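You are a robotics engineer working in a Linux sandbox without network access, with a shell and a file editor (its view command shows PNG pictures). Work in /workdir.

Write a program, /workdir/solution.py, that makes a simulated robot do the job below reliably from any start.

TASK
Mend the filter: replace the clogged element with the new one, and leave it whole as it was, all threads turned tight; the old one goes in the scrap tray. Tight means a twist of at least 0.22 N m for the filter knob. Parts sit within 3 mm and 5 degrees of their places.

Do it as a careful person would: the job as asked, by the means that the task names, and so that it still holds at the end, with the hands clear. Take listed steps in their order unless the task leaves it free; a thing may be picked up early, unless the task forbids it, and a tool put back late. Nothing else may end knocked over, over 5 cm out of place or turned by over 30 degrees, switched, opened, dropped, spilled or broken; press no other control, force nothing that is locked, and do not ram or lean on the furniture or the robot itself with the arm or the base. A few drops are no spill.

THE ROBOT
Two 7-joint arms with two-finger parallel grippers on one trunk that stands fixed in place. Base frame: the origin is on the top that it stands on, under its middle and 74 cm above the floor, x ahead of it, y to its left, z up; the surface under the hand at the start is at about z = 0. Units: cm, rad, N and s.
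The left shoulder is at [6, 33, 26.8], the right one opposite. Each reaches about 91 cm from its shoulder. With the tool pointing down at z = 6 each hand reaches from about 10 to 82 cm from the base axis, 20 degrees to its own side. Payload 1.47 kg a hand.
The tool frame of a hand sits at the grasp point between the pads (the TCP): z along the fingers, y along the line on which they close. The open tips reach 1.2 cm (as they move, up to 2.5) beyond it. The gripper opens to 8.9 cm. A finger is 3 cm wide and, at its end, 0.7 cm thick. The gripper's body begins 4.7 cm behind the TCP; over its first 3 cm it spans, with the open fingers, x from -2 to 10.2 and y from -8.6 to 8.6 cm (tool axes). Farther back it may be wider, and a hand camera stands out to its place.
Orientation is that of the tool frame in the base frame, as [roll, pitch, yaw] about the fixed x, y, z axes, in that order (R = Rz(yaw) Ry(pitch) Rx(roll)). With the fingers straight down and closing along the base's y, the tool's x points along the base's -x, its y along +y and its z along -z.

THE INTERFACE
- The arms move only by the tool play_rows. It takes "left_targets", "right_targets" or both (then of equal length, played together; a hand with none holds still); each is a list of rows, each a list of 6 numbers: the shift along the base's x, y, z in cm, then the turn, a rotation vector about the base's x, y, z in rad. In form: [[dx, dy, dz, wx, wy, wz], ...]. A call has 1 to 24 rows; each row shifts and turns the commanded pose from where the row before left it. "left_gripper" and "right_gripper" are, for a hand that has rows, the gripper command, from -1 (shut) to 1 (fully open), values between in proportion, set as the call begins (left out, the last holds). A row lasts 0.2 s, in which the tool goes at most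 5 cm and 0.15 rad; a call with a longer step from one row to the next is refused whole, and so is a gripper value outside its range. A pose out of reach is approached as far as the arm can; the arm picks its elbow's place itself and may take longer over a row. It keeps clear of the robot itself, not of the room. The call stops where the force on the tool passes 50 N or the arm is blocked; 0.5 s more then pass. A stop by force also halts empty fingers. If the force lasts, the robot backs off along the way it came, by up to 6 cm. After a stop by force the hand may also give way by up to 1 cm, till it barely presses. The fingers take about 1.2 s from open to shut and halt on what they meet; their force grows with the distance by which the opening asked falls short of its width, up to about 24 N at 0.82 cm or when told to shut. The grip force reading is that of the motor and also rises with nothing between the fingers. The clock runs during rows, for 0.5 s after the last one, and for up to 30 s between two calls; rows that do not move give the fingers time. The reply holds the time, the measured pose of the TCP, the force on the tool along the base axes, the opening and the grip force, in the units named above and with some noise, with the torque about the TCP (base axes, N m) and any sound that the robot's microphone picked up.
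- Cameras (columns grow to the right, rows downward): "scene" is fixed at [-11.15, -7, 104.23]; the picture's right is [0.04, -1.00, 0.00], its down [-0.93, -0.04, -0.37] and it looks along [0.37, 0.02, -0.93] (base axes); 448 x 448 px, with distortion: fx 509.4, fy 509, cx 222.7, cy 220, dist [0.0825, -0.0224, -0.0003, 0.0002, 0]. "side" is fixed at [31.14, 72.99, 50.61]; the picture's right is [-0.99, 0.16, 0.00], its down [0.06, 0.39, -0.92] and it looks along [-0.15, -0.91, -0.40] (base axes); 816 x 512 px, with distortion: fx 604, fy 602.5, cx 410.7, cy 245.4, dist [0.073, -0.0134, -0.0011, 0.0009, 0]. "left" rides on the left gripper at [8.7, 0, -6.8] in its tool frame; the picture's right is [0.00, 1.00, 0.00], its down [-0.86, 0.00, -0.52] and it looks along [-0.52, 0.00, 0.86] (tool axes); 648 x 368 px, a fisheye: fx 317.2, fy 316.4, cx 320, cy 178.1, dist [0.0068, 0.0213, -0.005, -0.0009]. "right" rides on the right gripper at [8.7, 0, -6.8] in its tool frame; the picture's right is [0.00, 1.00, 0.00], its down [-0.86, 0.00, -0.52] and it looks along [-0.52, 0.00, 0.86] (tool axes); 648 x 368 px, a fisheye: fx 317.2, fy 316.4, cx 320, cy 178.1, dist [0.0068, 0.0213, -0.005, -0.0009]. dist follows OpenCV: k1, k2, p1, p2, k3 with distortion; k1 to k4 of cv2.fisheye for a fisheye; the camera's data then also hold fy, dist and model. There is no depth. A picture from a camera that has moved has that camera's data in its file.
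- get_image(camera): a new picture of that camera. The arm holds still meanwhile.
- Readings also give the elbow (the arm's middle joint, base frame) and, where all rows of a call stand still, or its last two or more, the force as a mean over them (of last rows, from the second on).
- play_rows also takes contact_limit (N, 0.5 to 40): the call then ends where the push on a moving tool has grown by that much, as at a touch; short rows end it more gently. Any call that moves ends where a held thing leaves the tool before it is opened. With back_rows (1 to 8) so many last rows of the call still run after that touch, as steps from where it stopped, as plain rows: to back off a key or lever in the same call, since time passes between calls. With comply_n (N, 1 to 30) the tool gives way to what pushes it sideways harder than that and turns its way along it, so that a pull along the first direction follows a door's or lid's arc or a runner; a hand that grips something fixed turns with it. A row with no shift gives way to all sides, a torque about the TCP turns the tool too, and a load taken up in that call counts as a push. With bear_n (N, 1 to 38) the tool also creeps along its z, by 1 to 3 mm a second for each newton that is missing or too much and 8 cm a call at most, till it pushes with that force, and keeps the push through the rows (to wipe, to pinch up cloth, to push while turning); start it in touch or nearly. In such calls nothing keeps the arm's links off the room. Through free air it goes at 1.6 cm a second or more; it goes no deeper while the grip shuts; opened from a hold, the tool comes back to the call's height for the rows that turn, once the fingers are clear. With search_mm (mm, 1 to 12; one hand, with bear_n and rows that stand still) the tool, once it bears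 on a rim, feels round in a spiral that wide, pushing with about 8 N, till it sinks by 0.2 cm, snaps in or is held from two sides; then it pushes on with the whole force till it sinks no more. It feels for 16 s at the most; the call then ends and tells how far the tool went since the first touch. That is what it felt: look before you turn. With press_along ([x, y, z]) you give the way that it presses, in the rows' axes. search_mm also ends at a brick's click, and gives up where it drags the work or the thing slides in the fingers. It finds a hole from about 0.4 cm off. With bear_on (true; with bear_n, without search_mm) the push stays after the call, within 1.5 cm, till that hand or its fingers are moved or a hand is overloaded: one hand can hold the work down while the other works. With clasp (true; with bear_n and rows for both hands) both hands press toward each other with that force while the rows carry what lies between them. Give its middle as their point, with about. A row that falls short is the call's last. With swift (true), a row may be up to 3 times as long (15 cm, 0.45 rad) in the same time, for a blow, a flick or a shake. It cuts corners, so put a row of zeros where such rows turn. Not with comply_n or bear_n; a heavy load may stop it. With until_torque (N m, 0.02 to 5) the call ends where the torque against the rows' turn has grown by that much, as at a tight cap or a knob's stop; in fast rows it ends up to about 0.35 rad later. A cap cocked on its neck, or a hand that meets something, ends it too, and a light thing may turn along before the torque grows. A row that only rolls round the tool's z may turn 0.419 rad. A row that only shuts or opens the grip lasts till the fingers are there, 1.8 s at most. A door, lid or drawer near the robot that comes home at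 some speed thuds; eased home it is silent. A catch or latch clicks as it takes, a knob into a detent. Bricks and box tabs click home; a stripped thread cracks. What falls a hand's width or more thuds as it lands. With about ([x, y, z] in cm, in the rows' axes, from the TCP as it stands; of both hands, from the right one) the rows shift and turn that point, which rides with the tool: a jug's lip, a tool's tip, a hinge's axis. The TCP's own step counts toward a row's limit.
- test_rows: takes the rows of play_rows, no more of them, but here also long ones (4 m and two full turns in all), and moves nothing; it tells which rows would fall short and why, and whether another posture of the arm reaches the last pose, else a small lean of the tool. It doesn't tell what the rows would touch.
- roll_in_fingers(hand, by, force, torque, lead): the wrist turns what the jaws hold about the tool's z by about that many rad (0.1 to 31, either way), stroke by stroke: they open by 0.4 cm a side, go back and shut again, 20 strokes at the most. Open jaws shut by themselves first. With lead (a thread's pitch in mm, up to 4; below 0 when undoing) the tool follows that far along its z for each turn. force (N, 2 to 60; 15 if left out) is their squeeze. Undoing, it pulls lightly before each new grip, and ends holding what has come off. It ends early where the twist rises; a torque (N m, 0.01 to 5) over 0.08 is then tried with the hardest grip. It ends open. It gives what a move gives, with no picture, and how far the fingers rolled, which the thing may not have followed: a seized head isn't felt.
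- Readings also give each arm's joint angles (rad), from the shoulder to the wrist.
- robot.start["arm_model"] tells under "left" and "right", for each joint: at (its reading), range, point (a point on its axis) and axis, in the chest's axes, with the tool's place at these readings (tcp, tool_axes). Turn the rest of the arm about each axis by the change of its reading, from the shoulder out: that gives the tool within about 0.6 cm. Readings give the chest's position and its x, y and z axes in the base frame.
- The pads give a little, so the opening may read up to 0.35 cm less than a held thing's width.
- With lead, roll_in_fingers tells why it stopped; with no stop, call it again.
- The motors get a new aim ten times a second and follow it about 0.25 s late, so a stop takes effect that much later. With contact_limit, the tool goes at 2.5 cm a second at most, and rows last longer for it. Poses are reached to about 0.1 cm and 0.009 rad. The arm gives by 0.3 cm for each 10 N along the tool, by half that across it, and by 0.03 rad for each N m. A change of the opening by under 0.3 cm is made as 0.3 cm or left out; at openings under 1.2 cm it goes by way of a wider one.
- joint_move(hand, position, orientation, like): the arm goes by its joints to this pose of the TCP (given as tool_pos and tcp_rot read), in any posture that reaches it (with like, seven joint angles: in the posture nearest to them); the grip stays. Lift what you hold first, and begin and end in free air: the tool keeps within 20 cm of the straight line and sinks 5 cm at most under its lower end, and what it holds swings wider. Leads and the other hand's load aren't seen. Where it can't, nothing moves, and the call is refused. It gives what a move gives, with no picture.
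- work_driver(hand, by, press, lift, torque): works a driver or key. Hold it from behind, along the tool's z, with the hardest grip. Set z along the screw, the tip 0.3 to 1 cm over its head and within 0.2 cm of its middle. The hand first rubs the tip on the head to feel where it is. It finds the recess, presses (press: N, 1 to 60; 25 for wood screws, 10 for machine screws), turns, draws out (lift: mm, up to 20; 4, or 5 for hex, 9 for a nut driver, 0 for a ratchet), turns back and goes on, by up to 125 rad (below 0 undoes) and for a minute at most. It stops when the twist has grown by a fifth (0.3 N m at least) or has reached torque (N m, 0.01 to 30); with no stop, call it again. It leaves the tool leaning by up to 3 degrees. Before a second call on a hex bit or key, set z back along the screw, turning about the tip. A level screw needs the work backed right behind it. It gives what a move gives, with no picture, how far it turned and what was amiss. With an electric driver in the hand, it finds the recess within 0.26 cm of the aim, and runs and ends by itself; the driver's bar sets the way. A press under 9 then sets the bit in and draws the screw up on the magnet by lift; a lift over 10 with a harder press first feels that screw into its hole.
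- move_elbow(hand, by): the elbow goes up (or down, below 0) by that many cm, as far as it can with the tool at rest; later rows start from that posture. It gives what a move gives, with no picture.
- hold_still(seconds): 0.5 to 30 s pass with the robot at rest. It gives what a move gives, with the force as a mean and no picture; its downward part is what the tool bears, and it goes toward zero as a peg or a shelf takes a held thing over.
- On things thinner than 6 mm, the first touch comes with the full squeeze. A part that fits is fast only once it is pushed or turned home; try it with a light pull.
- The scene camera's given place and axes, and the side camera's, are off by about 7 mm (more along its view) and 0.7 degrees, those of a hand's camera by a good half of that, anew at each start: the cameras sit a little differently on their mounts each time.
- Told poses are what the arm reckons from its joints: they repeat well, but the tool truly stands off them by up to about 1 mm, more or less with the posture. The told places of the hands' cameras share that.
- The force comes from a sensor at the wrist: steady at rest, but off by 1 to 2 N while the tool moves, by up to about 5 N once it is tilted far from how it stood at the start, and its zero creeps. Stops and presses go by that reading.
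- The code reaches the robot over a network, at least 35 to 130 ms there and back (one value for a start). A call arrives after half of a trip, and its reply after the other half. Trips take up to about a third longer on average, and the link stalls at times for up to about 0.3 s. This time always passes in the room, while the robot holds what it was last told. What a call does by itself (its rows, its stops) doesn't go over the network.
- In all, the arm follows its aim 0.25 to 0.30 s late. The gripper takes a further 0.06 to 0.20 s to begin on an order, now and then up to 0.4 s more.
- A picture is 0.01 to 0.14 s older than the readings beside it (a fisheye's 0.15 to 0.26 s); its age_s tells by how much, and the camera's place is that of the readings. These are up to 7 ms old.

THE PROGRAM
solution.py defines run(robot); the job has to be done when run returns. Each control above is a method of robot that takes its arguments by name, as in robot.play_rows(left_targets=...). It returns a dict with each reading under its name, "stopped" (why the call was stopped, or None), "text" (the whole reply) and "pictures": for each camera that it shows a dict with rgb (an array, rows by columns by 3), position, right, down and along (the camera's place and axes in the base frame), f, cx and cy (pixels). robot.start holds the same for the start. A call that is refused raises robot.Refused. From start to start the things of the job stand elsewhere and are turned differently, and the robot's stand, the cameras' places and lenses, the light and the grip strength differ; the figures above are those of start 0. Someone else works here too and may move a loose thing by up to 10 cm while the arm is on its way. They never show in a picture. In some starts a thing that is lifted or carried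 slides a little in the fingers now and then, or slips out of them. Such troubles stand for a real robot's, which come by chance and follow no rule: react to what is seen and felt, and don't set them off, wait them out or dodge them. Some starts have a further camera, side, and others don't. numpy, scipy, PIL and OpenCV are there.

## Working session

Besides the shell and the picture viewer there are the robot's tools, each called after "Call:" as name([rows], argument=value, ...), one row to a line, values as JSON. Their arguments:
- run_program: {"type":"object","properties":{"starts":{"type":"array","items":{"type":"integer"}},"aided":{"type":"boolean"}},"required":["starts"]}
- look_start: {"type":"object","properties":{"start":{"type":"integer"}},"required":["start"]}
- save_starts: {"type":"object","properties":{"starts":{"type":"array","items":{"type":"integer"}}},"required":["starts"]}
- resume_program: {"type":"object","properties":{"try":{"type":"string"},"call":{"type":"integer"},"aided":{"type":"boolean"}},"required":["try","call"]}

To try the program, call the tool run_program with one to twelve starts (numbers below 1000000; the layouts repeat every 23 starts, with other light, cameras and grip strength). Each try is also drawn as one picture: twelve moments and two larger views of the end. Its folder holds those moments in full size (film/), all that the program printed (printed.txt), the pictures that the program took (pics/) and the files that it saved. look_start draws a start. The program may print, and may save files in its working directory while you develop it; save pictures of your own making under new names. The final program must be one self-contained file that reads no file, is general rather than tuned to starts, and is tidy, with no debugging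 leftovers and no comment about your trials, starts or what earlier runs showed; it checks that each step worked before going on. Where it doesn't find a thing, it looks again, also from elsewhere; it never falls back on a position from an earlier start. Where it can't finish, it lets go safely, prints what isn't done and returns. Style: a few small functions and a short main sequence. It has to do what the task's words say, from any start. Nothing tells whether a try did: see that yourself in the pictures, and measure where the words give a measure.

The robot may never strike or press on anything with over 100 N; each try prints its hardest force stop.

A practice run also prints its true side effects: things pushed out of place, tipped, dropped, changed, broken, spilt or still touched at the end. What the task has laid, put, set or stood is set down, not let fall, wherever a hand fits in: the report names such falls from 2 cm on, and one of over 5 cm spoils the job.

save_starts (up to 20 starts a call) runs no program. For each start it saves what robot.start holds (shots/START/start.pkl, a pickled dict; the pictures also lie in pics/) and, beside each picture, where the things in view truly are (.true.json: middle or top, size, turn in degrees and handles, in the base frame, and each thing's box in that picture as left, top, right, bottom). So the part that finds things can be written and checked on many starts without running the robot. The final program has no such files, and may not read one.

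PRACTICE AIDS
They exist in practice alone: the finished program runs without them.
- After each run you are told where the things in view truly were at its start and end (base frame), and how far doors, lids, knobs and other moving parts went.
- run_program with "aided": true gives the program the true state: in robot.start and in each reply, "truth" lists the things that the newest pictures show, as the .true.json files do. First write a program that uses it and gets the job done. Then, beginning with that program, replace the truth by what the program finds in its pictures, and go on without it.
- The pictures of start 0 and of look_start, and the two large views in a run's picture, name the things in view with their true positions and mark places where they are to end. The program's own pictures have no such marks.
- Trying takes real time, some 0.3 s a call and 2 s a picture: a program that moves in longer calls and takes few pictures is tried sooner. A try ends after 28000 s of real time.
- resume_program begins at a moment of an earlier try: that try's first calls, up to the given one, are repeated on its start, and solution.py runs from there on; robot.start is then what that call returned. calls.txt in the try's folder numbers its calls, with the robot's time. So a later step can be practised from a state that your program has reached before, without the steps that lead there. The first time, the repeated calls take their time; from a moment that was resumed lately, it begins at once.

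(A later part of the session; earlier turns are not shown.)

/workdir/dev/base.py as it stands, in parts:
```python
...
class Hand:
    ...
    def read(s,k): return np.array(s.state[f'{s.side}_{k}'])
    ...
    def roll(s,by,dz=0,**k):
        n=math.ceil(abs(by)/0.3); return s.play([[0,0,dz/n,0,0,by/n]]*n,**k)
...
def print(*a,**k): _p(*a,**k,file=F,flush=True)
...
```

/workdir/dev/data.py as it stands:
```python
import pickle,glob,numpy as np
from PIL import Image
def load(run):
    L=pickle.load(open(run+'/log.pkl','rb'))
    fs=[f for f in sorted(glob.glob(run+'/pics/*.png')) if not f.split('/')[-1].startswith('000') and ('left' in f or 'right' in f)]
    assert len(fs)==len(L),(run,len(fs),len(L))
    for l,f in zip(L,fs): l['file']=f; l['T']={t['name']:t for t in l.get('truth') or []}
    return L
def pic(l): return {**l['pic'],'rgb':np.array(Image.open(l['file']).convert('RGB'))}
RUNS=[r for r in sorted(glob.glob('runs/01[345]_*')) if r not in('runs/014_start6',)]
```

View /workdir/v/b.png

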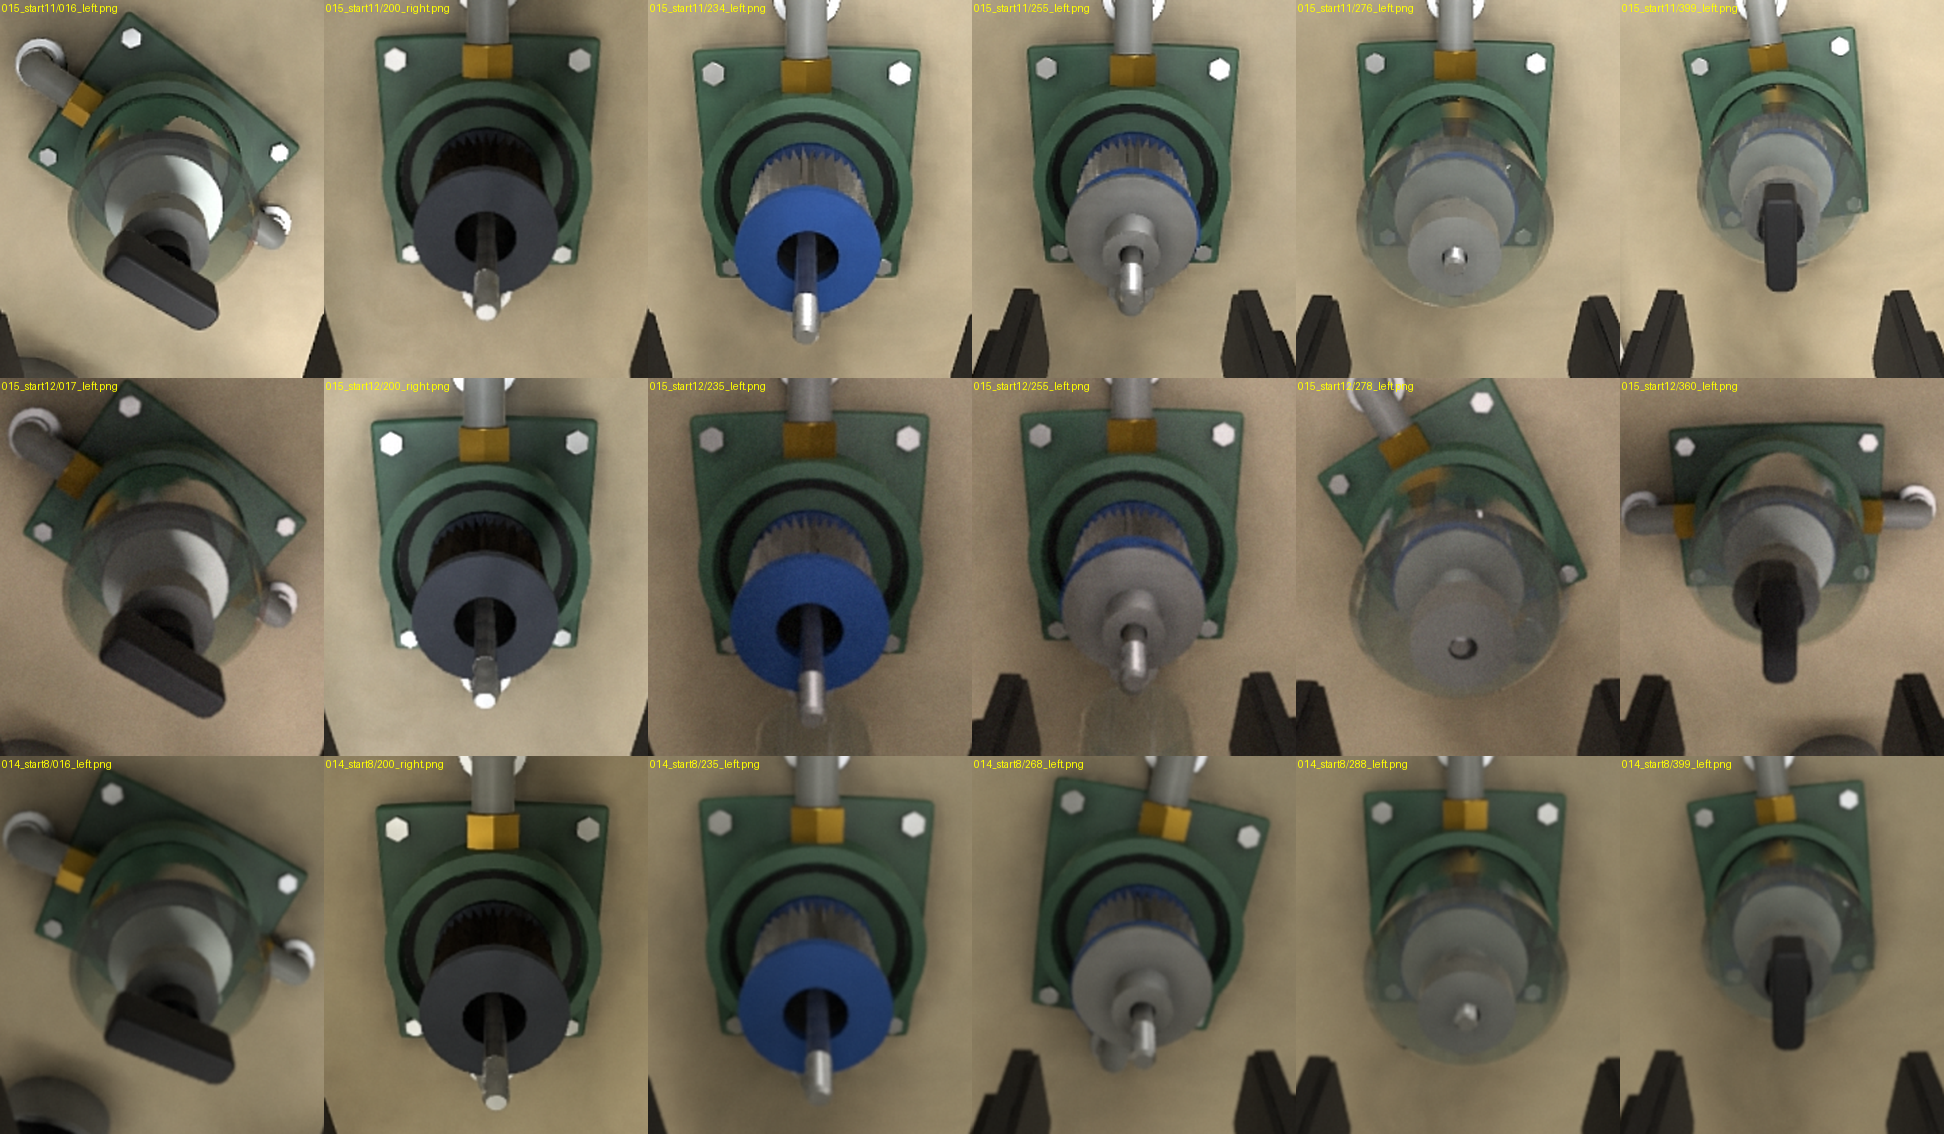

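```bash
cd /workdir
cat > dev/col.py <<'E'
import sys; sys.path.insert(0,'dev')
from data import *
import cv2
np.set_printoptions(suppress=True,precision=2,linewidth=200)
def project(p,P):
    c=(P-p['position'])@np.array([p['right'],p['down'],p['along']]).T
    r=np.hypot(c[...,0],c[...,1])+1e-9; t=np.arctan2(r,c[...,2]); d=t*np.polyval([*p['dist'][::-1],1],t*t)
    return c[...,:2]*(d/r)[...,None]*[p['f'],p['fy']]+[p['cx'],p['cy']]
def samp(img,uv):
    uv=np.round(uv).astype(int); ok=(uv[:,0]>=0)&(uv[:,0]<648)&(uv[:,1]>=0)&(uv[:,1]<368)
    return img[uv[ok,1],uv[ok,0]]
a=np.linspace(0,6.28,40); ring=lambda c,r,z: np.c_[c[0]+r*np.cos(a),c[1]+r*np.sin(a),0*a+z]
S={}
for r in RUNS:
    for l in load(r):
        if not l['tag'].startswith(('near','far','survey','lost')): continue
        p=pic(l); f=np.log(cv2.GaussianBlur(p['rgb'].astype(np.float32),(0,0),1.2)+5)
        F=np.dstack([f.mean(2),f[...,0]-f[...,1],f[...,1]-f[...,2]])
        g=np.mgrid[15:45,-40:50].reshape(2,-1).T; T=samp(F,project(p,np.c_[g,0*g[:,0]])); ref=np.median(T,0)
        S.setdefault('ref',[]).append(ref)
        for n,rr,z in (('new element',2,5.5),('hold-down plate',2,.3),('filter hood',1.2,9),('filter knob',.2,2.8),('clogged element',2,5.5),('scrap tray',4,.4),('filter hood',3.2,7.7),('filter knob',4.5,0),('hold-down plate',4.5,0)):
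            t=l['T'].get(n)
            if not t or 'foot_top_z' not in t or np.hypot(*(np.array(t['centre'][:2])-l['pos'][:2]))>14: continue
            if t['foot_top_z'][0]>0.5: continue
            v=samp(F,project(p,ring(t['centre'],rr,z+t['foot_top_z'][0])))
            if len(v)>30: S.setdefault((n,rr,l['tag'][:3]),[]).append(np.median(v,0)-ref)
        t=l['T'].get('filter hood')
        if l['tag']=='survey' and t and t['foot_top_z'][0]>3:
            c=t['centre']; v=samp(F,project(p,np.array([[c[0]+5.2,c[1]+y,1] for y in np.linspace(-4,4,9)])))
            if len(v)>8: S.setdefault('green',[]).append(np.median(v,0)-ref)
for k,v in sorted(S.items(),key=str):
    v=np.array(v); print(k,len(v),*[np.percentile(v[:,i],[0,5,50,95,100]) for i in range(3)])
E
python dev/col.py
```

```text
green 36 [-0.97 -0.9  -0.79 -0.56 -0.55] [-0.37 -0.36 -0.29 -0.24 -0.16] [-0.06 -0.06 -0.    0.06  0.11]
ref 288 [nan nan nan nan nan] [nan nan nan nan nan] [nan nan nan nan nan]
('clogged element', 2, 'nea') 16 [-0.26 -0.26 -0.23 -0.16 -0.16] [-0.19 -0.17 -0.14 -0.13 -0.13] [-0.29 -0.29 -0.28 -0.27 -0.26]
('filter hood', 1.2, 'far') 21 [-0.2  -0.16 -0.1  -0.02  0.13] [-0.1  -0.1  -0.09 -0.08 -0.08] [-0.17 -0.17 -0.16 -0.14 -0.14]
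('filter hood', 1.2, 'los') 1 [-0.03 -0.03 -0.03 -0.03 -0.03] [-0.1 -0.1 -0.1 -0.1 -0.1] [-0.17 -0.17 -0.17 -0.17 -0.17]
('filter hood', 1.2, 'nea') 38 [-1.24 -0.33 -0.19 -0.01  0.16] [-0.1  -0.1  -0.09 -0.08 -0.02] [-0.18 -0.17 -0.15 -0.13 -0.06]
('filter hood', 1.2, 'sur') 12 [-0.15 -0.15 -0.01  0.03  0.04] [-0.1  -0.09 -0.09 -0.08 -0.08] [-0.17 -0.16 -0.15 -0.13 -0.13]
('filter hood', 3.2, 'far') 21 [-0.3  -0.28 -0.22 -0.1  -0.1 ] [-0.06 -0.06 -0.06 -0.05 -0.04] [-0.03 -0.03 -0.02 -0.    0.  ]
('filter hood', 3.2, 'los') 1 [-0.16 -0.16 -0.16 -0.16 -0.16] [-0.06 -0.06 -0.06 -0.06 -0.06] [-0.02 -0.02 -0.02 -0.02 -0.02]
('filter hood', 3.2, 'nea') 37 [-1.07 -0.31 -0.2  -0.07  0.01] [-0.07 -0.07 -0.06 -0.05 -0.04] [-0.1  -0.03 -0.02 -0.01 -0.01]
('filter hood', 3.2, 'sur') 12 [-0.29 -0.29 -0.2  -0.16 -0.15] [-0.06 -0.06 -0.05 -0.05 -0.05] [-0.02 -0.01  0.02  0.02  0.02]
('filter knob', 0.2, 'far') 34 [-1.31 -1.21 -1.   -0.75 -0.56] [-0.11 -0.09 -0.08 -0.05 -0.04] [-0.23 -0.22 -0.2  -0.16 -0.15]
('filter knob', 0.2, 'los') 3 [-1.28 -1.27 -1.18 -1.   -0.98] [-0.07 -0.07 -0.07 -0.06 -0.06] [-0.2  -0.2  -0.2  -0.16 -0.16]
('filter knob', 0.2, 'nea') 65 [-1.45 -1.4  -1.2  -0.68  0.08] [-0.09 -0.09 -0.07 -0.01 -0.  ] [-0.23 -0.22 -0.19 -0.04 -0.  ]
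('filter knob', 0.2, 'sur') 10 [-1.19 -1.14 -0.74 -0.32 -0.27] [-0.09 -0.09 -0.07 -0.01 -0.01] [-0.2  -0.2  -0.19 -0.03 -0.01]
('filter knob', 4.5, 'far') 34 [-0.25 -0.2  -0.07  0.1   0.27] [-0.01 -0.    0.    0.01  0.01] [-0.01 -0.01  0.01  0.02  0.03]
('filter knob', 4.5, 'los') 3 [-0.14 -0.13 -0.07  0.02  0.03] [-0.   -0.    0.    0.01  0.01] [0.   0.   0.   0.02 0.02]
('filter knob', 4.5, 'nea') 65 [-0.43 -0.29 -0.13  0.11  0.32] [-0.01 -0.    0.01  0.01  0.02] [-0.01 -0.    0.01  0.03  0.04]
('filter knob', 4.5, 'sur') 9 [-0.18 -0.17 -0.    0.08  0.08] [-0.   -0.    0.    0.01  0.01] [-0.01 -0.01  0.    0.03  0.03]
('hold-down plate', 2, 'far') 28 [nan nan nan nan nan] [nan nan nan nan nan] [nan nan nan nan nan]
('hold-down plate', 2, 'los') 1 [0.03 0.03 0.03 0.03 0.03] [-0.08 -0.08 -0.08 -0.08 -0.08] [-0.17 -0.17 -0.17 -0.17 -0.17]
('hold-down plate', 2, 'nea') 43 [nan nan nan nan nan] [nan nan nan nan nan] [nan nan nan nan nan]
('hold-down plate', 2, 'sur') 16 [-0.26 -0.23  0.09  0.44  0.59] [-0.12 -0.11 -0.08 -0.06 -0.03] [-0.22 -0.21 -0.17 -0.14 -0.11]
('hold-down plate', 4.5, 'far') 27 [nan nan nan nan nan] [nan nan nan nan nan] [nan nan nan nan nan]
('hold-down plate', 4.5, 'los') 1 [-0.1 -0.1 -0.1 -0.1 -0.1] [0. 0. 0. 0. 0.] [0.02 0.02 0.02 0.02 0.02]
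('hold-down plate', 4.5, 'nea') 42 [nan nan nan nan nan] [nan nan nan nan nan] [nan nan nan nan nan]
('hold-down plate', 4.5, 'sur') 16 [-0.17 -0.13 -0.03  0.04  0.06] [-0.   -0.    0.    0.01  0.01] [-0.   -0.    0.01  0.04  0.04]
('new element', 2, 'far') 17 [-0.49 -0.48 -0.42 -0.37 -0.36] [-0.53 -0.53 -0.49 -0.45 -0.43] [-0.74 -0.74 -0.72 -0.69 -0.69]
('new element', 2, 'nea') 30 [-1.12 -0.89 -0.54 -0.28 -0.06] [-0.62 -0.62 -0.57 -0.24 -0.02] [-0.77 -0.77 -0.74 -0.39 -0.11]
('new element', 2, 'sur') 42 [-0.55 -0.51 -0.37 -0.26 -0.23] [-0.5  -0.5  -0.43 -0.35 -0.3 ] [-0.72 -0.72 -0.67 -0.61 -0.59]
('scrap tray', 4, 'nea') 16 [-0.29 -0.27 -0.2  -0.15 -0.14] [0.4  0.43 0.48 0.51 0.52] [-0.16 -0.16 -0.15 -0.14 -0.14]
('scrap tray', 4, 'sur') 14 [-0.4  -0.39 -0.34 -0.26 -0.26] [0.57 0.6  0.67 0.74 0.74] [-0.15 -0.15 -0.13 -0.13 -0.12]
numpy/_core/fromnumeric.py:3860: RuntimeWarning: Mean of empty slice.
  return _methods._mean(a, axis=axis, dtype=dtype,
numpy/_core/_methods.py:136: RuntimeWarning: invalid value encountered in divide
  ret = um.true_divide(
```

```bash
cd /workdir && cat > dev/col2.py <<'E'
exec(open('dev/col.py').read().split('S={}')[0])
for r in RUNS[::2]:
    S={}
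    for l in load(r):
        p=pic(l); f=np.log(cv2.GaussianBlur(p['rgb'].astype(np.float32),(0,0),1.2)+5)
        F=np.dstack([f.mean(2),f[...,0]-f[...,1],f[...,1]-f[...,2]])
        g=np.mgrid[12:42,-40:55].reshape(2,-1).T; T=samp(F,project(p,np.c_[g,0*g[:,0]]))
        if len(T)>600: S.setdefault(l['side'],[]).append(np.median(T,0))
    for k,v in S.items():
        v=np.array(v); print(r,k,len(v),*[np.percentile(v[:,i],[0,20,50,80,100]) for i in range(3)])
E
python dev/col2.py
```

```text
runs/013_start1 right 10 [4.37 4.72 5.14 5.16 5.21] [0.13 0.13 0.13 0.13 0.13] [0.25 0.25 0.26 0.27 0.27]
runs/013_start1 left 39 [4.64 4.9  5.   5.07 5.17] [0.13 0.14 0.14 0.14 0.14] [0.26 0.27 0.27 0.28 0.29]
runs/014_start5 right 10 [4.48 4.69 4.92 5.03 5.08] [0.08 0.09 0.09 0.09 0.1 ] [0.18 0.19 0.2  0.21 0.21]
runs/014_start5 left 37 [4.73 4.88 4.96 5.04 5.11] [0.05 0.07 0.07 0.08 0.08] [0.2  0.21 0.22 0.23 0.24]
runs/014_start8 right 8 [3.87 4.41 4.75 4.8  4.84] [0.09 0.1  0.1  0.1  0.11] [0.25 0.27 0.28 0.29 0.29]
runs/014_start8 left 42 [4.41 4.55 4.68 4.74 4.84] [0.08 0.09 0.09 0.1  0.1 ] [0.21 0.23 0.24 0.24 0.25]
runs/015_start11 right 10 [4.29 4.51 4.88 4.92 4.98] [0.08 0.09 0.09 0.09 0.1 ] [0.18 0.19 0.2  0.21 0.21]
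runs/015_start11 left 52 [4.55 4.87 5.   5.08 5.2 ] [0.06 0.08 0.08 0.09 0.09] [0.16 0.17 0.19 0.2  0.2 ]
runs/015_start14 right 10 [4.25 4.54 4.97 5.05 5.18] [0.18 0.18 0.18 0.18 0.24] [0.19 0.21 0.21 0.22 0.22]
runs/015_start14 left 44 [4.59 4.84 4.98 5.08 5.19] [-0.02  0.02  0.02  0.02  0.03] [0.08 0.11 0.13 0.13 0.14]
runs/015_start16 right 8 [4.33 4.67 5.04 5.09 5.14] [0.05 0.05 0.06 0.06 0.06] [0.11 0.14 0.14 0.15 0.15]
runs/015_start16 left 51 [4.59 4.91 5.01 5.1  5.16] [0.07 0.09 0.09 0.09 0.1 ] [0.08 0.1  0.1  0.11 0.11]
runs/015_start19 right 8 [4.53 4.83 5.03 5.07 5.14] [0.09 0.09 0.09 0.09 0.09] [0.16 0.17 0.17 0.18 0.18]
runs/015_start19 left 51 [4.55 4.93 5.03 5.09 5.2 ] [0.02 0.07 0.07 0.07 0.07] [0.05 0.15 0.16 0.16 0.17]
runs/015_start21 right 10 [4.55 4.76 5.05 5.11 5.19] [0.12 0.12 0.12 0.13 0.13] [0.2  0.21 0.21 0.22 0.22]
runs/015_start21 left 51 [4.41 4.53 4.66 4.72 4.82] [0.12 0.14 0.14 0.14 0.14] [0.22 0.23 0.24 0.25 0.25]
runs/015_start3 right 10 [4.41 4.66 4.84 4.91 4.97] [0.14 0.15 0.15 0.15 0.15] [0.23 0.24 0.25 0.26 0.27]
runs/015_start3 left 47 [4.46 4.67 4.74 4.93 5.05] [0.11 0.12 0.12 0.13 0.13] [0.27 0.28 0.29 0.3  0.3 ]
```

```bash
cd /workdir && cat > dev/vis.py <<'E'
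import math
from collections import namedtuple
import cv2
import numpy as np
from scipy import ndimage
from scipy.optimize import least_squares
from scipy.spatial.transform import Rotation

def ring(radius, z):
    angle = np.linspace(0, 2 * math.pi, 36, endpoint=False)
    return np.c_[radius * np.cos(angle), radius * np.sin(angle), np.full(36, z)]

def cylinder(radius, foot, top):
    return np.r_[ring(radius, foot), ring(radius, top)]

def block(width, length, foot, top, fillet):
    corners = [[x * (width / 2 - fillet), y * (length / 2 - fillet), z]
               for x in (-1, 1) for y in (-1, 1) for z in (foot + fillet, top - fillet)]
    ball = np.concatenate([ring(fillet * math.cos(a), fillet * math.sin(a))[::3] for a in np.linspace(-1.5, 1.5, 7)])
    return (np.array(corners)[:, None] + ball).reshape(-1, 3)

Part = namedtuple("Part", "name colour solids rims tilts height width grasp seat")
KNOB = Part("filter knob", "dark", [block(1.3, 4.4, 1.2, 3.0, 0.25), cylinder(1.0, 0, 1.3)], [], [0, 1.78], 3.0, 1.3, 3.8, 12.5)
HOOD = Part("filter hood", "grey", [cylinder(4.2, 0, 7.7), cylinder(1.8, 7.7, 9.05)], [(4.2, 7.7), (1.8, 9.05), (0.5, 9.05)], [0, 1.57], 9.05, 3.6, 10.25, 3.4)
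PLATE = Part("hold-down plate", "grey", [cylinder(2.7, 0, 0.25), cylinder(1.1, 0, 1.6)], [(1.1, 1.6), (0.5, 1.6)], [0], 1.6, 2.2, 2.9, 8.9)
NEW = Part("new element", "blue", [cylinder(2.8, 0, 5.5)], [(2.8, 5.5), (1.15, 5.5)], [0, 1.57], 5.5, 5.5, 5.4, 3.4)
OLD = NEW._replace(name="clogged element", colour="sooty")

CELL = 0.5
GRID = np.moveaxis(np.mgrid[0:75:CELL, -70:70:CELL], 0, -1)

def placed(points, pose):
    return Rotation.from_euler("yz", [pose[4], pose[3]]).apply(points) + pose[:3]

class View:
    def __init__(self, picture, error=np.zeros(6), bare=None):
        self.picture, self.error = picture, error
        self.rgb = cv2.GaussianBlur(picture["rgb"].astype(np.float32), (0, 0), 1.0)
        log = np.log(self.rgb + 5)
        light, hue = log.mean(2), -np.diff(log, axis=2)
        if bare is None:
            near = self.plan(np.ones_like(light), 0) > 0
            near &= np.linalg.norm(GRID - picture["position"][:2], axis=2) < 25
            bare = [np.median(self.plan(hue[..., k], 0)[near]) for k in (0, 1)]
        self.bare = bare
        red, yellow = np.moveaxis(hue - bare, 2, 0)
        table = (abs(red) < 0.035) & (abs(yellow) < 0.06)
        light -= np.median(light[table])
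        grey = (abs(red + 0.08) < 0.06) & (abs(yellow + 0.17) < 0.08)
        dark = (light < -0.5) & (abs(red + 0.05) < 0.13) & (yellow < -0.04) & (yellow > -0.4)
        self.masks = dict(table=table, dark=dark, grey=grey & ~dark, blue=(red < -0.25) & (yellow < -0.42), red=red > 0.25,
                          green=(red < -0.15) & (yellow > -0.15), sooty=dark | (abs(red + 0.15) < 0.08) & (abs(yellow + 0.29) < 0.06))
        feature = np.dstack([light, 2 * red, 2 * yellow]).astype(np.float32)
        dv, du = np.gradient(cv2.GaussianBlur(feature, (0, 0), 1.0), axis=(0, 1))
        slope = du + 1j * dv
        self.edges = (slope ** 2).sum(2) / ((abs(slope) ** 2).sum(2) + 0.012 ** 2)

    def project(self, points, error=None):
        p, error = self.picture, self.error if error is None else error
        axes = np.array([p["right"], p["down"], p["along"]])
        ray = ((points - p["position"]) @ axes.T - error[:3]) @ Rotation.from_rotvec(error[3:]).as_matrix()
        off = np.hypot(ray[..., 0], ray[..., 1]) + 1e-9
        angle = np.minimum(np.arctan2(off, ray[..., 2]), 1.5)
        scale = angle * np.polyval([*p["dist"][::-1], 1], angle ** 2) / off
        return ray[..., :2] * scale[..., None] * [p["f"], p["fy"]] + [p["cx"], p["cy"]]

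    def plan(self, image, z):
        pixels = self.project(np.dstack([GRID, np.full(GRID.shape[:2], z)]))
        return cv2.remap(image.astype(np.float32), pixels.astype(np.float32), None, cv2.INTER_LINEAR)

    def outline(self, part, pose):
        pixels = [self.project(placed(solid, pose)).astype(np.float32) for solid in part.solids]
        hulls = [cv2.convexHull(p, returnPoints=False)[:, 0] for p in pixels]
        loops = [(solid[hull], [p[h] for p, h in zip(pixels, hulls) if h is not hull]) for solid, hull in zip(part.solids, hulls)]
        base, tip = placed(np.array([[0, 0, part.height], [0, 0, part.height + 1]]), pose)
        if (tip - base) @ (self.picture["position"] - base) > 0:
            loops += [(ring(*rim), []) for rim in part.rims]
        points, normals = [], []
        for loop, covers in loops:
            loop = np.r_[loop, loop[:1]]
            length = np.r_[0, np.cumsum(np.linalg.norm(np.diff(self.project(placed(loop, pose)), axis=0), axis=1))]
            steps = np.linspace(0, length[-1], int(np.clip(length[-1] / 3, 16, 50)), endpoint=False)
            dots = np.column_stack([np.interp(steps, length, c) for c in loop.T])
            uv = self.project(placed(dots, pose))
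            along = (np.roll(uv, -1, 0) - np.roll(uv, 1, 0)) @ [1, 1j]
            shown = [all(cv2.pointPolygonTest(c, tuple(p), False) < 0 for c in covers) for p in uv]
            points.append(dots[shown]); normals.append((1j * along / abs(along))[shown])
        return np.concatenate(points), np.concatenate(normals)

    def edge_at(self, pixels):
        u, v = np.moveaxis(np.rint(pixels).astype(int), -1, 0)
        rows, columns = self.edges.shape
        return self.edges[v.clip(0, rows - 1), u.clip(0, columns - 1)] * ((u >= 0) & (v >= 0) & (u < columns) & (v < rows))

    def slide(self, part, pose, reach):
        points, normals = self.outline(part, pose)
        world = placed(points, pose); middle = world.mean(0)
        step = np.linalg.norm(middle - self.picture["position"]) / 140
        n = int(reach / step)
        shifts = np.mgrid[-n:n + 1, -n:n + 1, 0:1].reshape(3, -1).T * step
        moved = self.project(middle + shifts) - self.project(middle)
        scores = (self.edge_at(self.project(world) + moved[:, None]) @ normals.conj() ** 2).real / len(points)
        return scores.max(), pose + [*shifts[scores.argmax()], 0, 0]

    def snap(self, part, pose, reach):
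        points, normals = self.outline(part, pose)
        normals = np.c_[normals.real, normals.imag]
        steps = np.arange(-reach - 1, reach + 1.1, 0.25)
        lines = self.project(placed(points, pose))[:, None] + steps[:, None] * normals[:, None]
        profile = cv2.remap(self.rgb, lines.astype(np.float32), None, cv2.INTER_LINEAR, borderMode=cv2.BORDER_REPLICATE)
        change = profile[:, 8:] - profile[:, :-8]
        contrast = np.linalg.norm(np.dstack([change.mean(2), 2 * np.diff(change, axis=2)]), axis=2)
        best = contrast.argmax(1)
        good = (best > 0) & (best < contrast.shape[1] - 1)
        weight = np.minimum(contrast.max(1) / 15, 1) * good
        return points, lines[np.arange(len(best)), best + 4], normals * weight[:, None]

    def misfit(self, snapped, pose, error=None):
        points, pixels, normals = snapped
        return ((self.project(placed(points, pose), error) - pixels) * normals).sum(1)

    def refine(self, part, pose):
        free = np.eye(5)[[0, 1, 3] if part is KNOB or pose[4] else [0, 1]]
        for reach in (5, 3, 2):
            snapped = self.snap(part, pose, reach)
            fit = least_squares(lambda d: self.misfit(snapped, pose + d @ free), np.zeros(len(free)), loss="cauchy", f_scale=0.7)
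            pose = pose + fit.x @ free
        return self.slide(part, pose, 0)
PARTS={p.name:p for p in (KNOB,HOOD,PLATE,NEW,OLD)}
E
cat > dev/geo.py <<'E'
import sys; sys.path.insert(0,'dev')
from data import *; from vis import *
import pickle
np.set_printoptions(suppress=True,precision=2,linewidth=200)
def truepose(l,part):
    t=l['T'].get(part.name)
    if not t or t.get('tilt',0)>0: return None
    z=t['foot_top_z'][0]; z=0 if z<0.15 else 0.4 if z<0.6 else part.seat if abs(z-part.seat)<0.15 else None
    if z is None: return None
    return np.array([*t['centre'][:2],z,math.radians(t['yaw'])+math.pi/2,0])
def cases(L):
    for l in L:
        w=l['tag'].split(' ',1)
        if w[0] in('near','far','pre','seated') and w[1] in PARTS: part=PARTS[w[1]]
        elif l['tag']=='calib': part=KNOB if l['side']=='left' else OLD
        else: continue
        p=truepose(l,part)
        if p is not None and np.hypot(*(p[:2]-l['pos'][:2]))<0.6: yield l,part,p
if __name__=='__main__':
  CAL={}
  for r in RUNS:
    L=load(r)
    for side in ('left','right'):
        C=[c for c in cases(L) if c[0]['side']==side and not c[0]['tag'].startswith('pre')]
        if len(C)<4: continue
        bare=View(pic([l for l in L if l['side']==side and l['tag']=='survey'][0 if side=='right' else 1 if '013' not in r else 0])).bare
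        V=[View(pic(l),bare=bare) for l,_,_ in C]; err=np.zeros(6)
        for it in range(3):
            S=[]
            for v,(l,part,p) in zip(V,C):
                v.error=err; s,q=v.slide(part,p,1.5 if it==0 else 0.4); s,q=v.refine(part,q); S.append(v.snap(part,q,2))
            f=least_squares(lambda e:np.concatenate([v.misfit(s,c[2],e) for v,s,c in zip(V,S,C)]+[e/[.4,.4,.8,.007,.007,.007]*3]),err,loss='soft_l1',x_scale=[1,1,1,.05,.05,.05])
            err=f.x
        CAL[r,side]=(err,bare); print(r,side,len(C),err[:3],np.degrees(err[3:]),'rms',np.sqrt(np.mean(f.fun**2)).round(2),flush=True)
  pickle.dump(CAL,open('dev/cal.pkl','wb'))
E
time python dev/geo.py
```

```text
runs/013_start1 left 19 [ 0.11 -0.12 -0.76] [-0.11 -0.05 -0.37] rms 0.99
runs/013_start1 right 6 [0.5  0.21 0.04] [0.3  0.5  0.03] rms 0.92
runs/014_start3 left 5 [-0.51 -0.1  -0.6 ] [-0.73  0.15  0.02] rms 0.83
runs/014_start5 left 20 [ 0.29 -0.26 -0.75] [-0.35  0.21 -0.31] rms 0.87
runs/014_start5 right 6 [ 0.48  0.16 -0.66] [-0.61 -0.56 -0.12] rms 1.22
runs/014_start7 left 20 [-0.2   0.47  0.83] [-0.26 -0.08  0.08] rms 1.07
runs/014_start7 right 6 [-0.46  0.16  0.6 ] [-0.04  0.38  0.47] rms 1.36
runs/014_start8 left 20 [-0.25  0.11 -0.06] [-0.32 -0.08 -0.21] rms 0.79
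runs/014_start8 right 6 [-0.24 -0.38  0.24] [ 0.06 -0.27 -0.06] rms 0.73
runs/014_start9 left 22 [-0.27  0.39 -0.4 ] [-0.26 -0.35 -0.13] rms 0.97
runs/014_start9 right 6 [ 0.08  0.03 -0.25] [0.24 0.1  0.1 ] rms 0.82
runs/015_start11 left 20 [-0.01  0.06 -0.83] [-0.18 -0.06 -0.2 ] rms 0.79
runs/015_start11 right 6 [ 0.01  0.35 -0.41] [-0.42  0.04  0.06] rms 0.98
runs/015_start12 left 16 [-0.12 -0.05  0.31] [-0.88  0.69  0.21] rms 1.04
runs/015_start12 right 6 [ 0.1   0.41 -0.27] [0.23 0.15 0.08] rms 0.82
runs/015_start14 left 16 [0.31 0.07 0.57] [-0.86  0.03 -0.14] rms 0.9
runs/015_start14 right 6 [0.3  0.13 0.18] [-0.18 -0.34  0.01] rms 1.26
runs/015_start15 left 16 [-0.19  0.26  0.05] [-0.76  0.18 -0.08] rms 0.89
runs/015_start15 right 6 [ 0.3   0.3  -0.21] [-0.19 -0.36 -0.16] rms 1.49
runs/015_start16 left 16 [-0.08 -0.26  0.16] [-0.01 -0.05  0.16] rms 0.95
runs/015_start16 right 6 [-0.03  0.14  0.17] [-0.18 -0.2  -0.18] rms 1.04
runs/015_start17 left 20 [-0.26 -0.15  0.17] [-0.46 -0.    0.01] rms 0.79
runs/015_start17 right 6 [0.39 0.17 0.05] [ 0.99 -0.39  0.03] rms 1.27
runs/015_start19 left 20 [-0.06 -0.39  0.63] [-0.58 -0.22 -0.1 ] rms 1.03
runs/015_start19 right 6 [0.15 0.55 0.01] [-0.38 -0.39 -0.06] rms 0.86
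runs/015_start20 left 16 [ 0.05  0.55 -0.55] [ 0.35 -0.11 -0.55] rms 1.06
runs/015_start20 right 6 [-0.26 -0.03  0.06] [-0.09 -0.04 -0.01] rms 0.89
runs/015_start21 left 20 [ 0.01 -0.05 -0.72] [-0.09 -0.18 -0.19] rms 0.95
runs/015_start21 right 6 [ 0.05  0.2  -0.78] [-0.04 -0.04 -0.4 ] rms 1.53
runs/015_start22 left 17 [ 0.04  0.47 -0.29] [-0.11  0.22  0.02] rms 1.08
runs/015_start22 right 6 [-0.28 -0.41  0.41] [-0.44 -0.07  0.29] rms 1.51
runs/015_start3 left 17 [-0.5   0.09 -0.35] [-0.16  0.14  0.02] rms 0.81
runs/015_start3 right 6 [ 0.26 -0.27 -1.23] [-0.66  0.03  0.  ] rms 0.82
runs/015_start6 left 4 [-0.42 -0.29  0.03] [-0.71  0.03 -0.06] rms 0.94
real	0m30.130s
user	0m49.312s
sys	0m0.572s
```

```bash
cd /workdir && cat > dev/over.py <<'E'
import sys; sys.path.insert(0,'dev')
from data import *; from vis import *; from geo import cases
def overlay(v,part,pose,size=400,text=''):
    pts,n=v.outline(part,pose); uv=v.project(placed(pts,pose)); c=(uv.min(0)+uv.max(0))/2; h=(uv.max(0)-uv.min(0)).max()/2*1.25; s=size/2/h
    M=np.array([[s,0,size/2-s*c[0]],[0,s,size/2-s*c[1]]]); im=cv2.warpAffine(v.picture['rgb'],M,(size,size),flags=cv2.INTER_CUBIC)
    im=np.clip(im*(150/np.median(im)),0,255).astype(np.uint8)
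    for p in (uv-c)*s+size/2: cv2.circle(im,tuple(np.rint(p).astype(int)),1,(255,0,0),-1)
    cv2.putText(im,text,(3,12),0,0.4,(255,255,0))
    return im
def sheet(ims,cols,out):
    ims=ims+[ims[0]*0]*(-len(ims)%cols); Image.fromarray(np.vstack([np.hstack(ims[i:i+cols]) for i in range(0,len(ims),cols)])).save(out)
if __name__=='__main__':
    CAL=pickle.load(open('dev/cal.pkl','rb')); ims=[]
    r='runs/015_start11'
    for l,part,p in cases(load(r)):
        if l['tag'].startswith('far'): continue
        v=View(pic(l),*CAL[r,l['side']]); s,q=v.refine(part,p); ims.append(overlay(v,part,q,390,f"{l['tag']} {s:.2f} {np.round(q-p,2)[[0,1,3]]}"))
    print(len(ims)); sheet(ims[1:2]+ims[3:8]+ims[12:],5,'v/a.png')
E
python dev/over.py
```

```text
26
```

View /workdir/v/a.png

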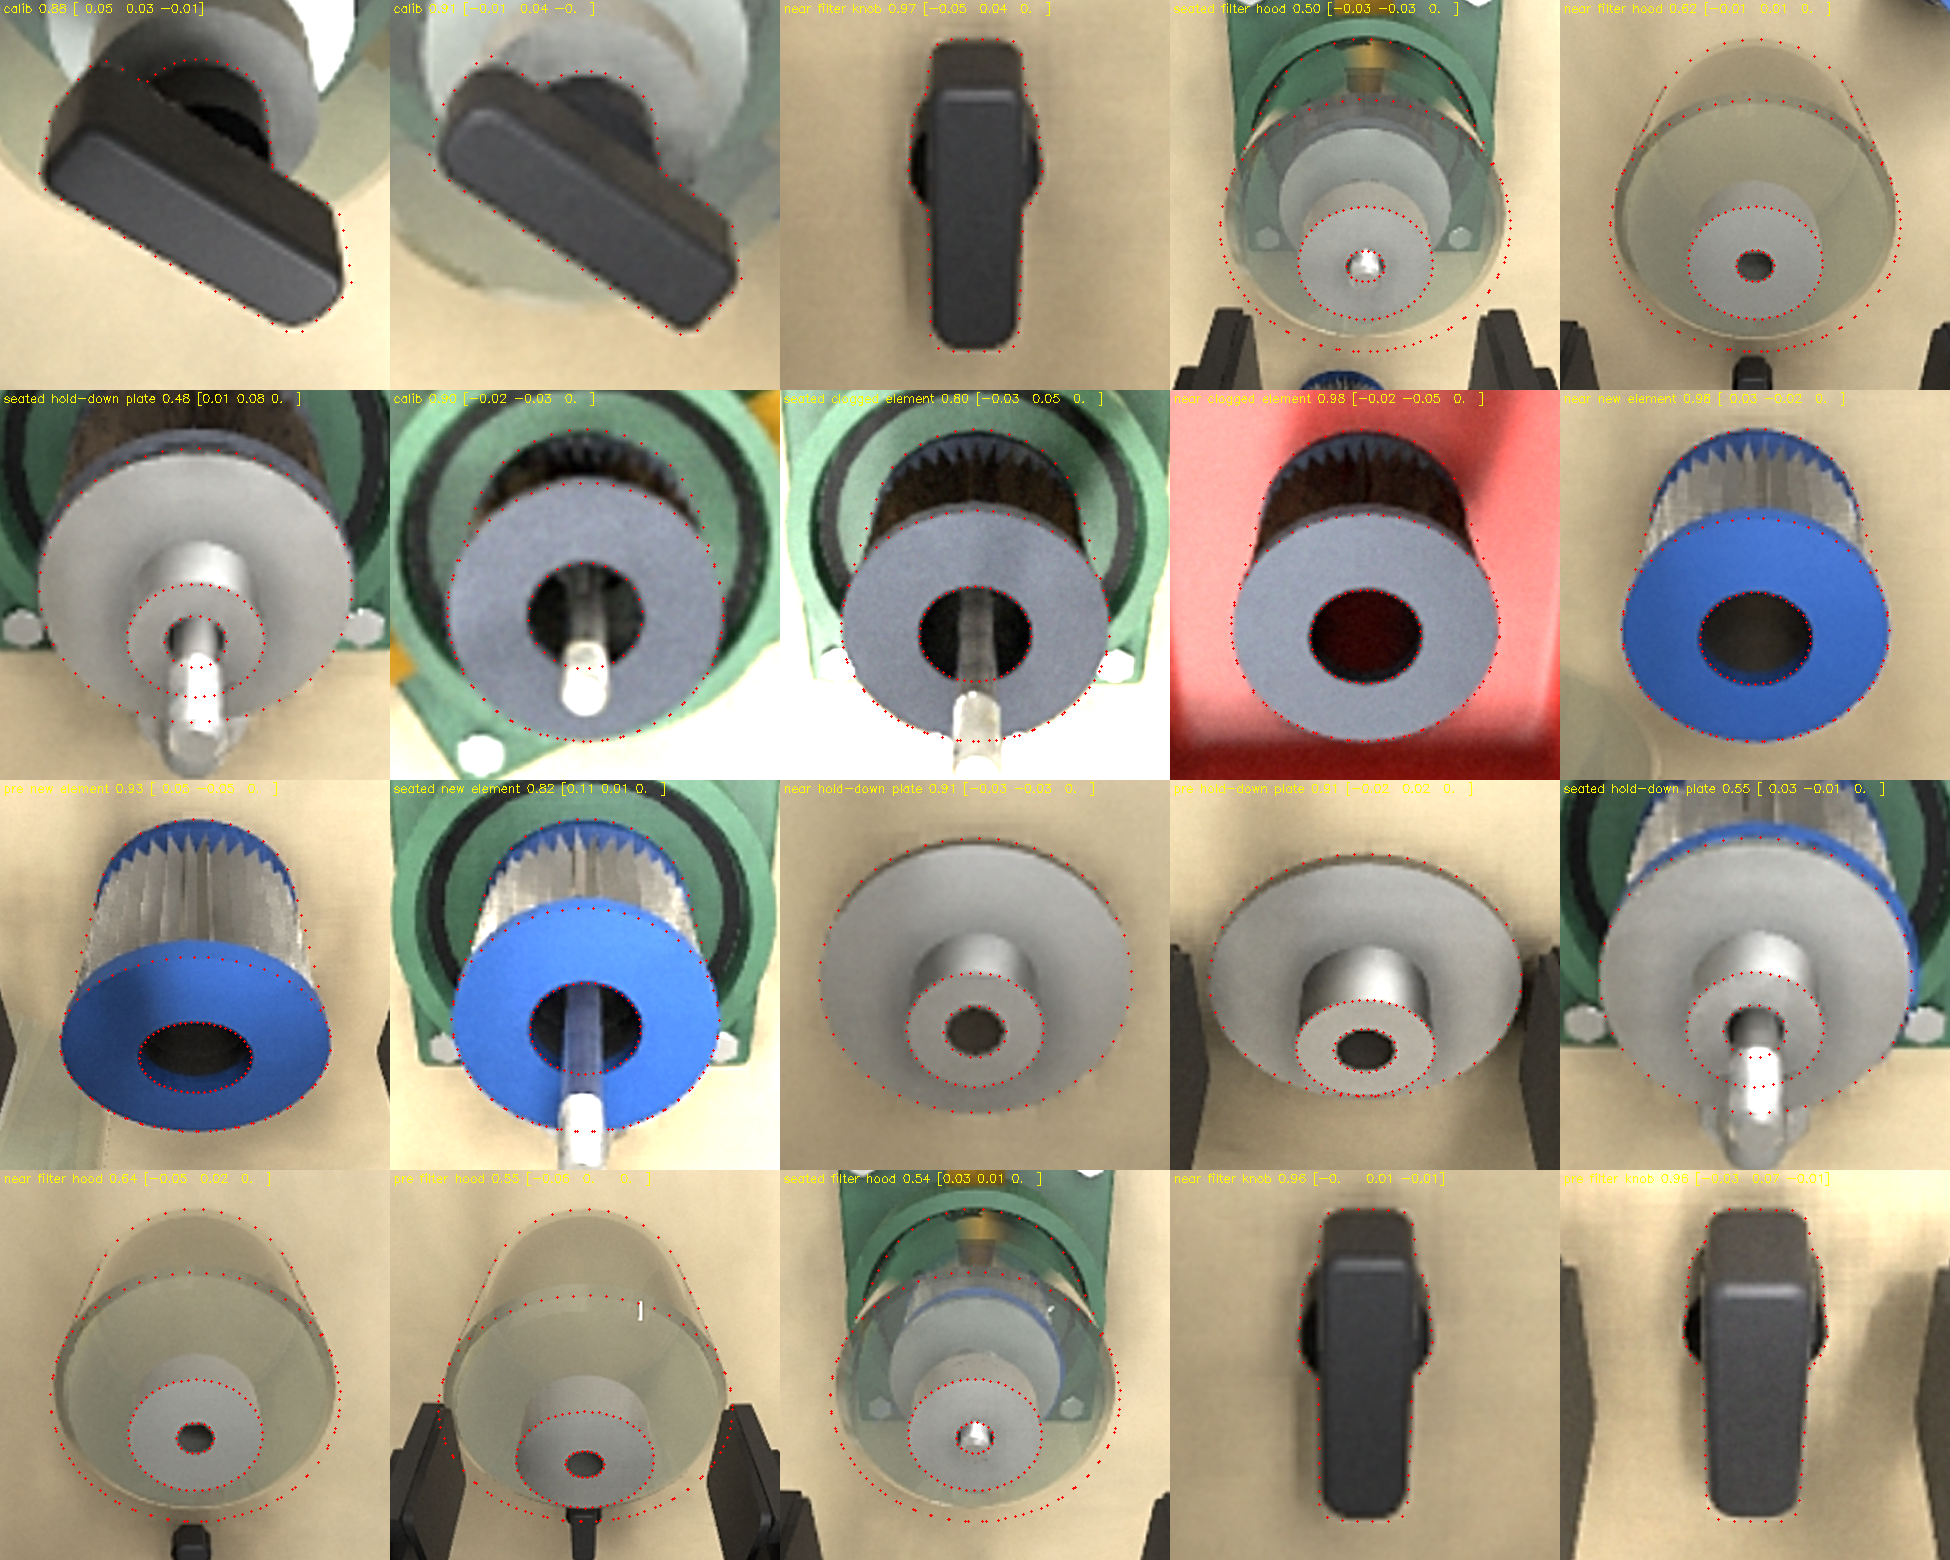

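```bash
cd /workdir && cat > dev/geo2.py <<'E'
import sys; sys.path.insert(0,'dev')
from data import *; from vis import *; from geo import cases
import vis
from scipy.optimize import minimize
np.set_printoptions(suppress=True,precision=3,linewidth=200)
CAL=pickle.load(open('dev/cal.pkl','rb'))
mk={'filter knob':(lambda v:KNOB._replace(solids=[block(v[0],v[1],v[2],v[3],v[4]),cylinder(v[5],0,1.5)]),[1.3,4.4,1.4,3.0,.25,1.0]),
'filter hood':(lambda v:HOOD._replace(solids=[cylinder(v[0],0,v[1]),cylinder(v[2],7.3,v[3])],rims=[(v[4],v[5]),(v[2],v[3]),(v[6],v[3])]),[4.2,7.3,1.8,9.05,3.95,7.3,.5]),
'hold-down plate':(lambda v:PLATE._replace(solids=[cylinder(v[0],v[5],v[1]),cylinder(v[2],0,v[3])],rims=[(v[2],v[3]),(v[4],v[3])]),[2.7,.25,1.1,1.6,.5,0]),
'new element':(lambda v:NEW._replace(solids=[cylinder(v[0],0,v[1])],rims=[(v[0],v[2]),(v[3],v[4])]),[2.8,5.5,5.3,1.15,5.5])}
for name,(f,v0) in mk.items():
    C=[]
    for r in RUNS[::2]:
        for l,part,p in cases(load(r)):
            if part.name==name and (p[2]==0 or part is KNOB) and not l['tag'].startswith('far'):
                v=View(pic(l),*CAL[r,l['side']]); q=v.refine(part,p)[1]; v.masks=None; C.append((v,q))
    C=C[::max(1,len(C)//24)]
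    def cost(x):
        part=f(x); t=0
        for v,q in C:
            s=v.snap(part,q,3); m=v.misfit(s,q); w=np.linalg.norm(s[2],axis=1)
            t+=np.mean(w*np.exp(-(m/np.maximum(w,1e-3))**2/2/0.8**2))
        return -t/len(C)
    x=np.array(v0,float)
    for it in range(2):
      for i in range(len(x)):
        ds=np.arange(-.2,.21,.05) if it==0 else np.arange(-.05,.06,.025); c=[cost(x+d*np.eye(len(x))[i]) if x[i]+d>=0 else 0 for d in ds]; x[i]+=ds[np.argmin(c)]
      print(name,len(C),x,min(c),flush=True)
E
time python dev/geo2.py
```

```text
filter knob 32 [1.25 4.35 1.2  3.   0.25 0.95] -0.7699855284689748
filter knob 32 [1.275 4.35  1.175 2.975 0.25  0.975] -0.7993149589838828
filter hood 18 [4.2  7.1  1.8  9.05 3.9  7.2  0.5 ] -0.5170763102201161
filter hood 18 [4.2   7.05  1.8   9.05  3.925 7.2   0.475] -0.527965839683002
hold-down plate 26 [2.7  0.3  1.1  1.55 0.45 0.2 ] -0.7129729871630365
hold-down plate 26 [2.7   0.3   1.1   1.575 0.475 0.225] -0.7314906423663952
new element 19 [2.8 5.5 5.5 1.2 5.5] -0.6820694634487774
new element 19 [2.8   5.5   5.5   1.175 5.525] -0.7096358899061895
real	0m15.327s
user	0m14.967s
sys	0m0.560s
```

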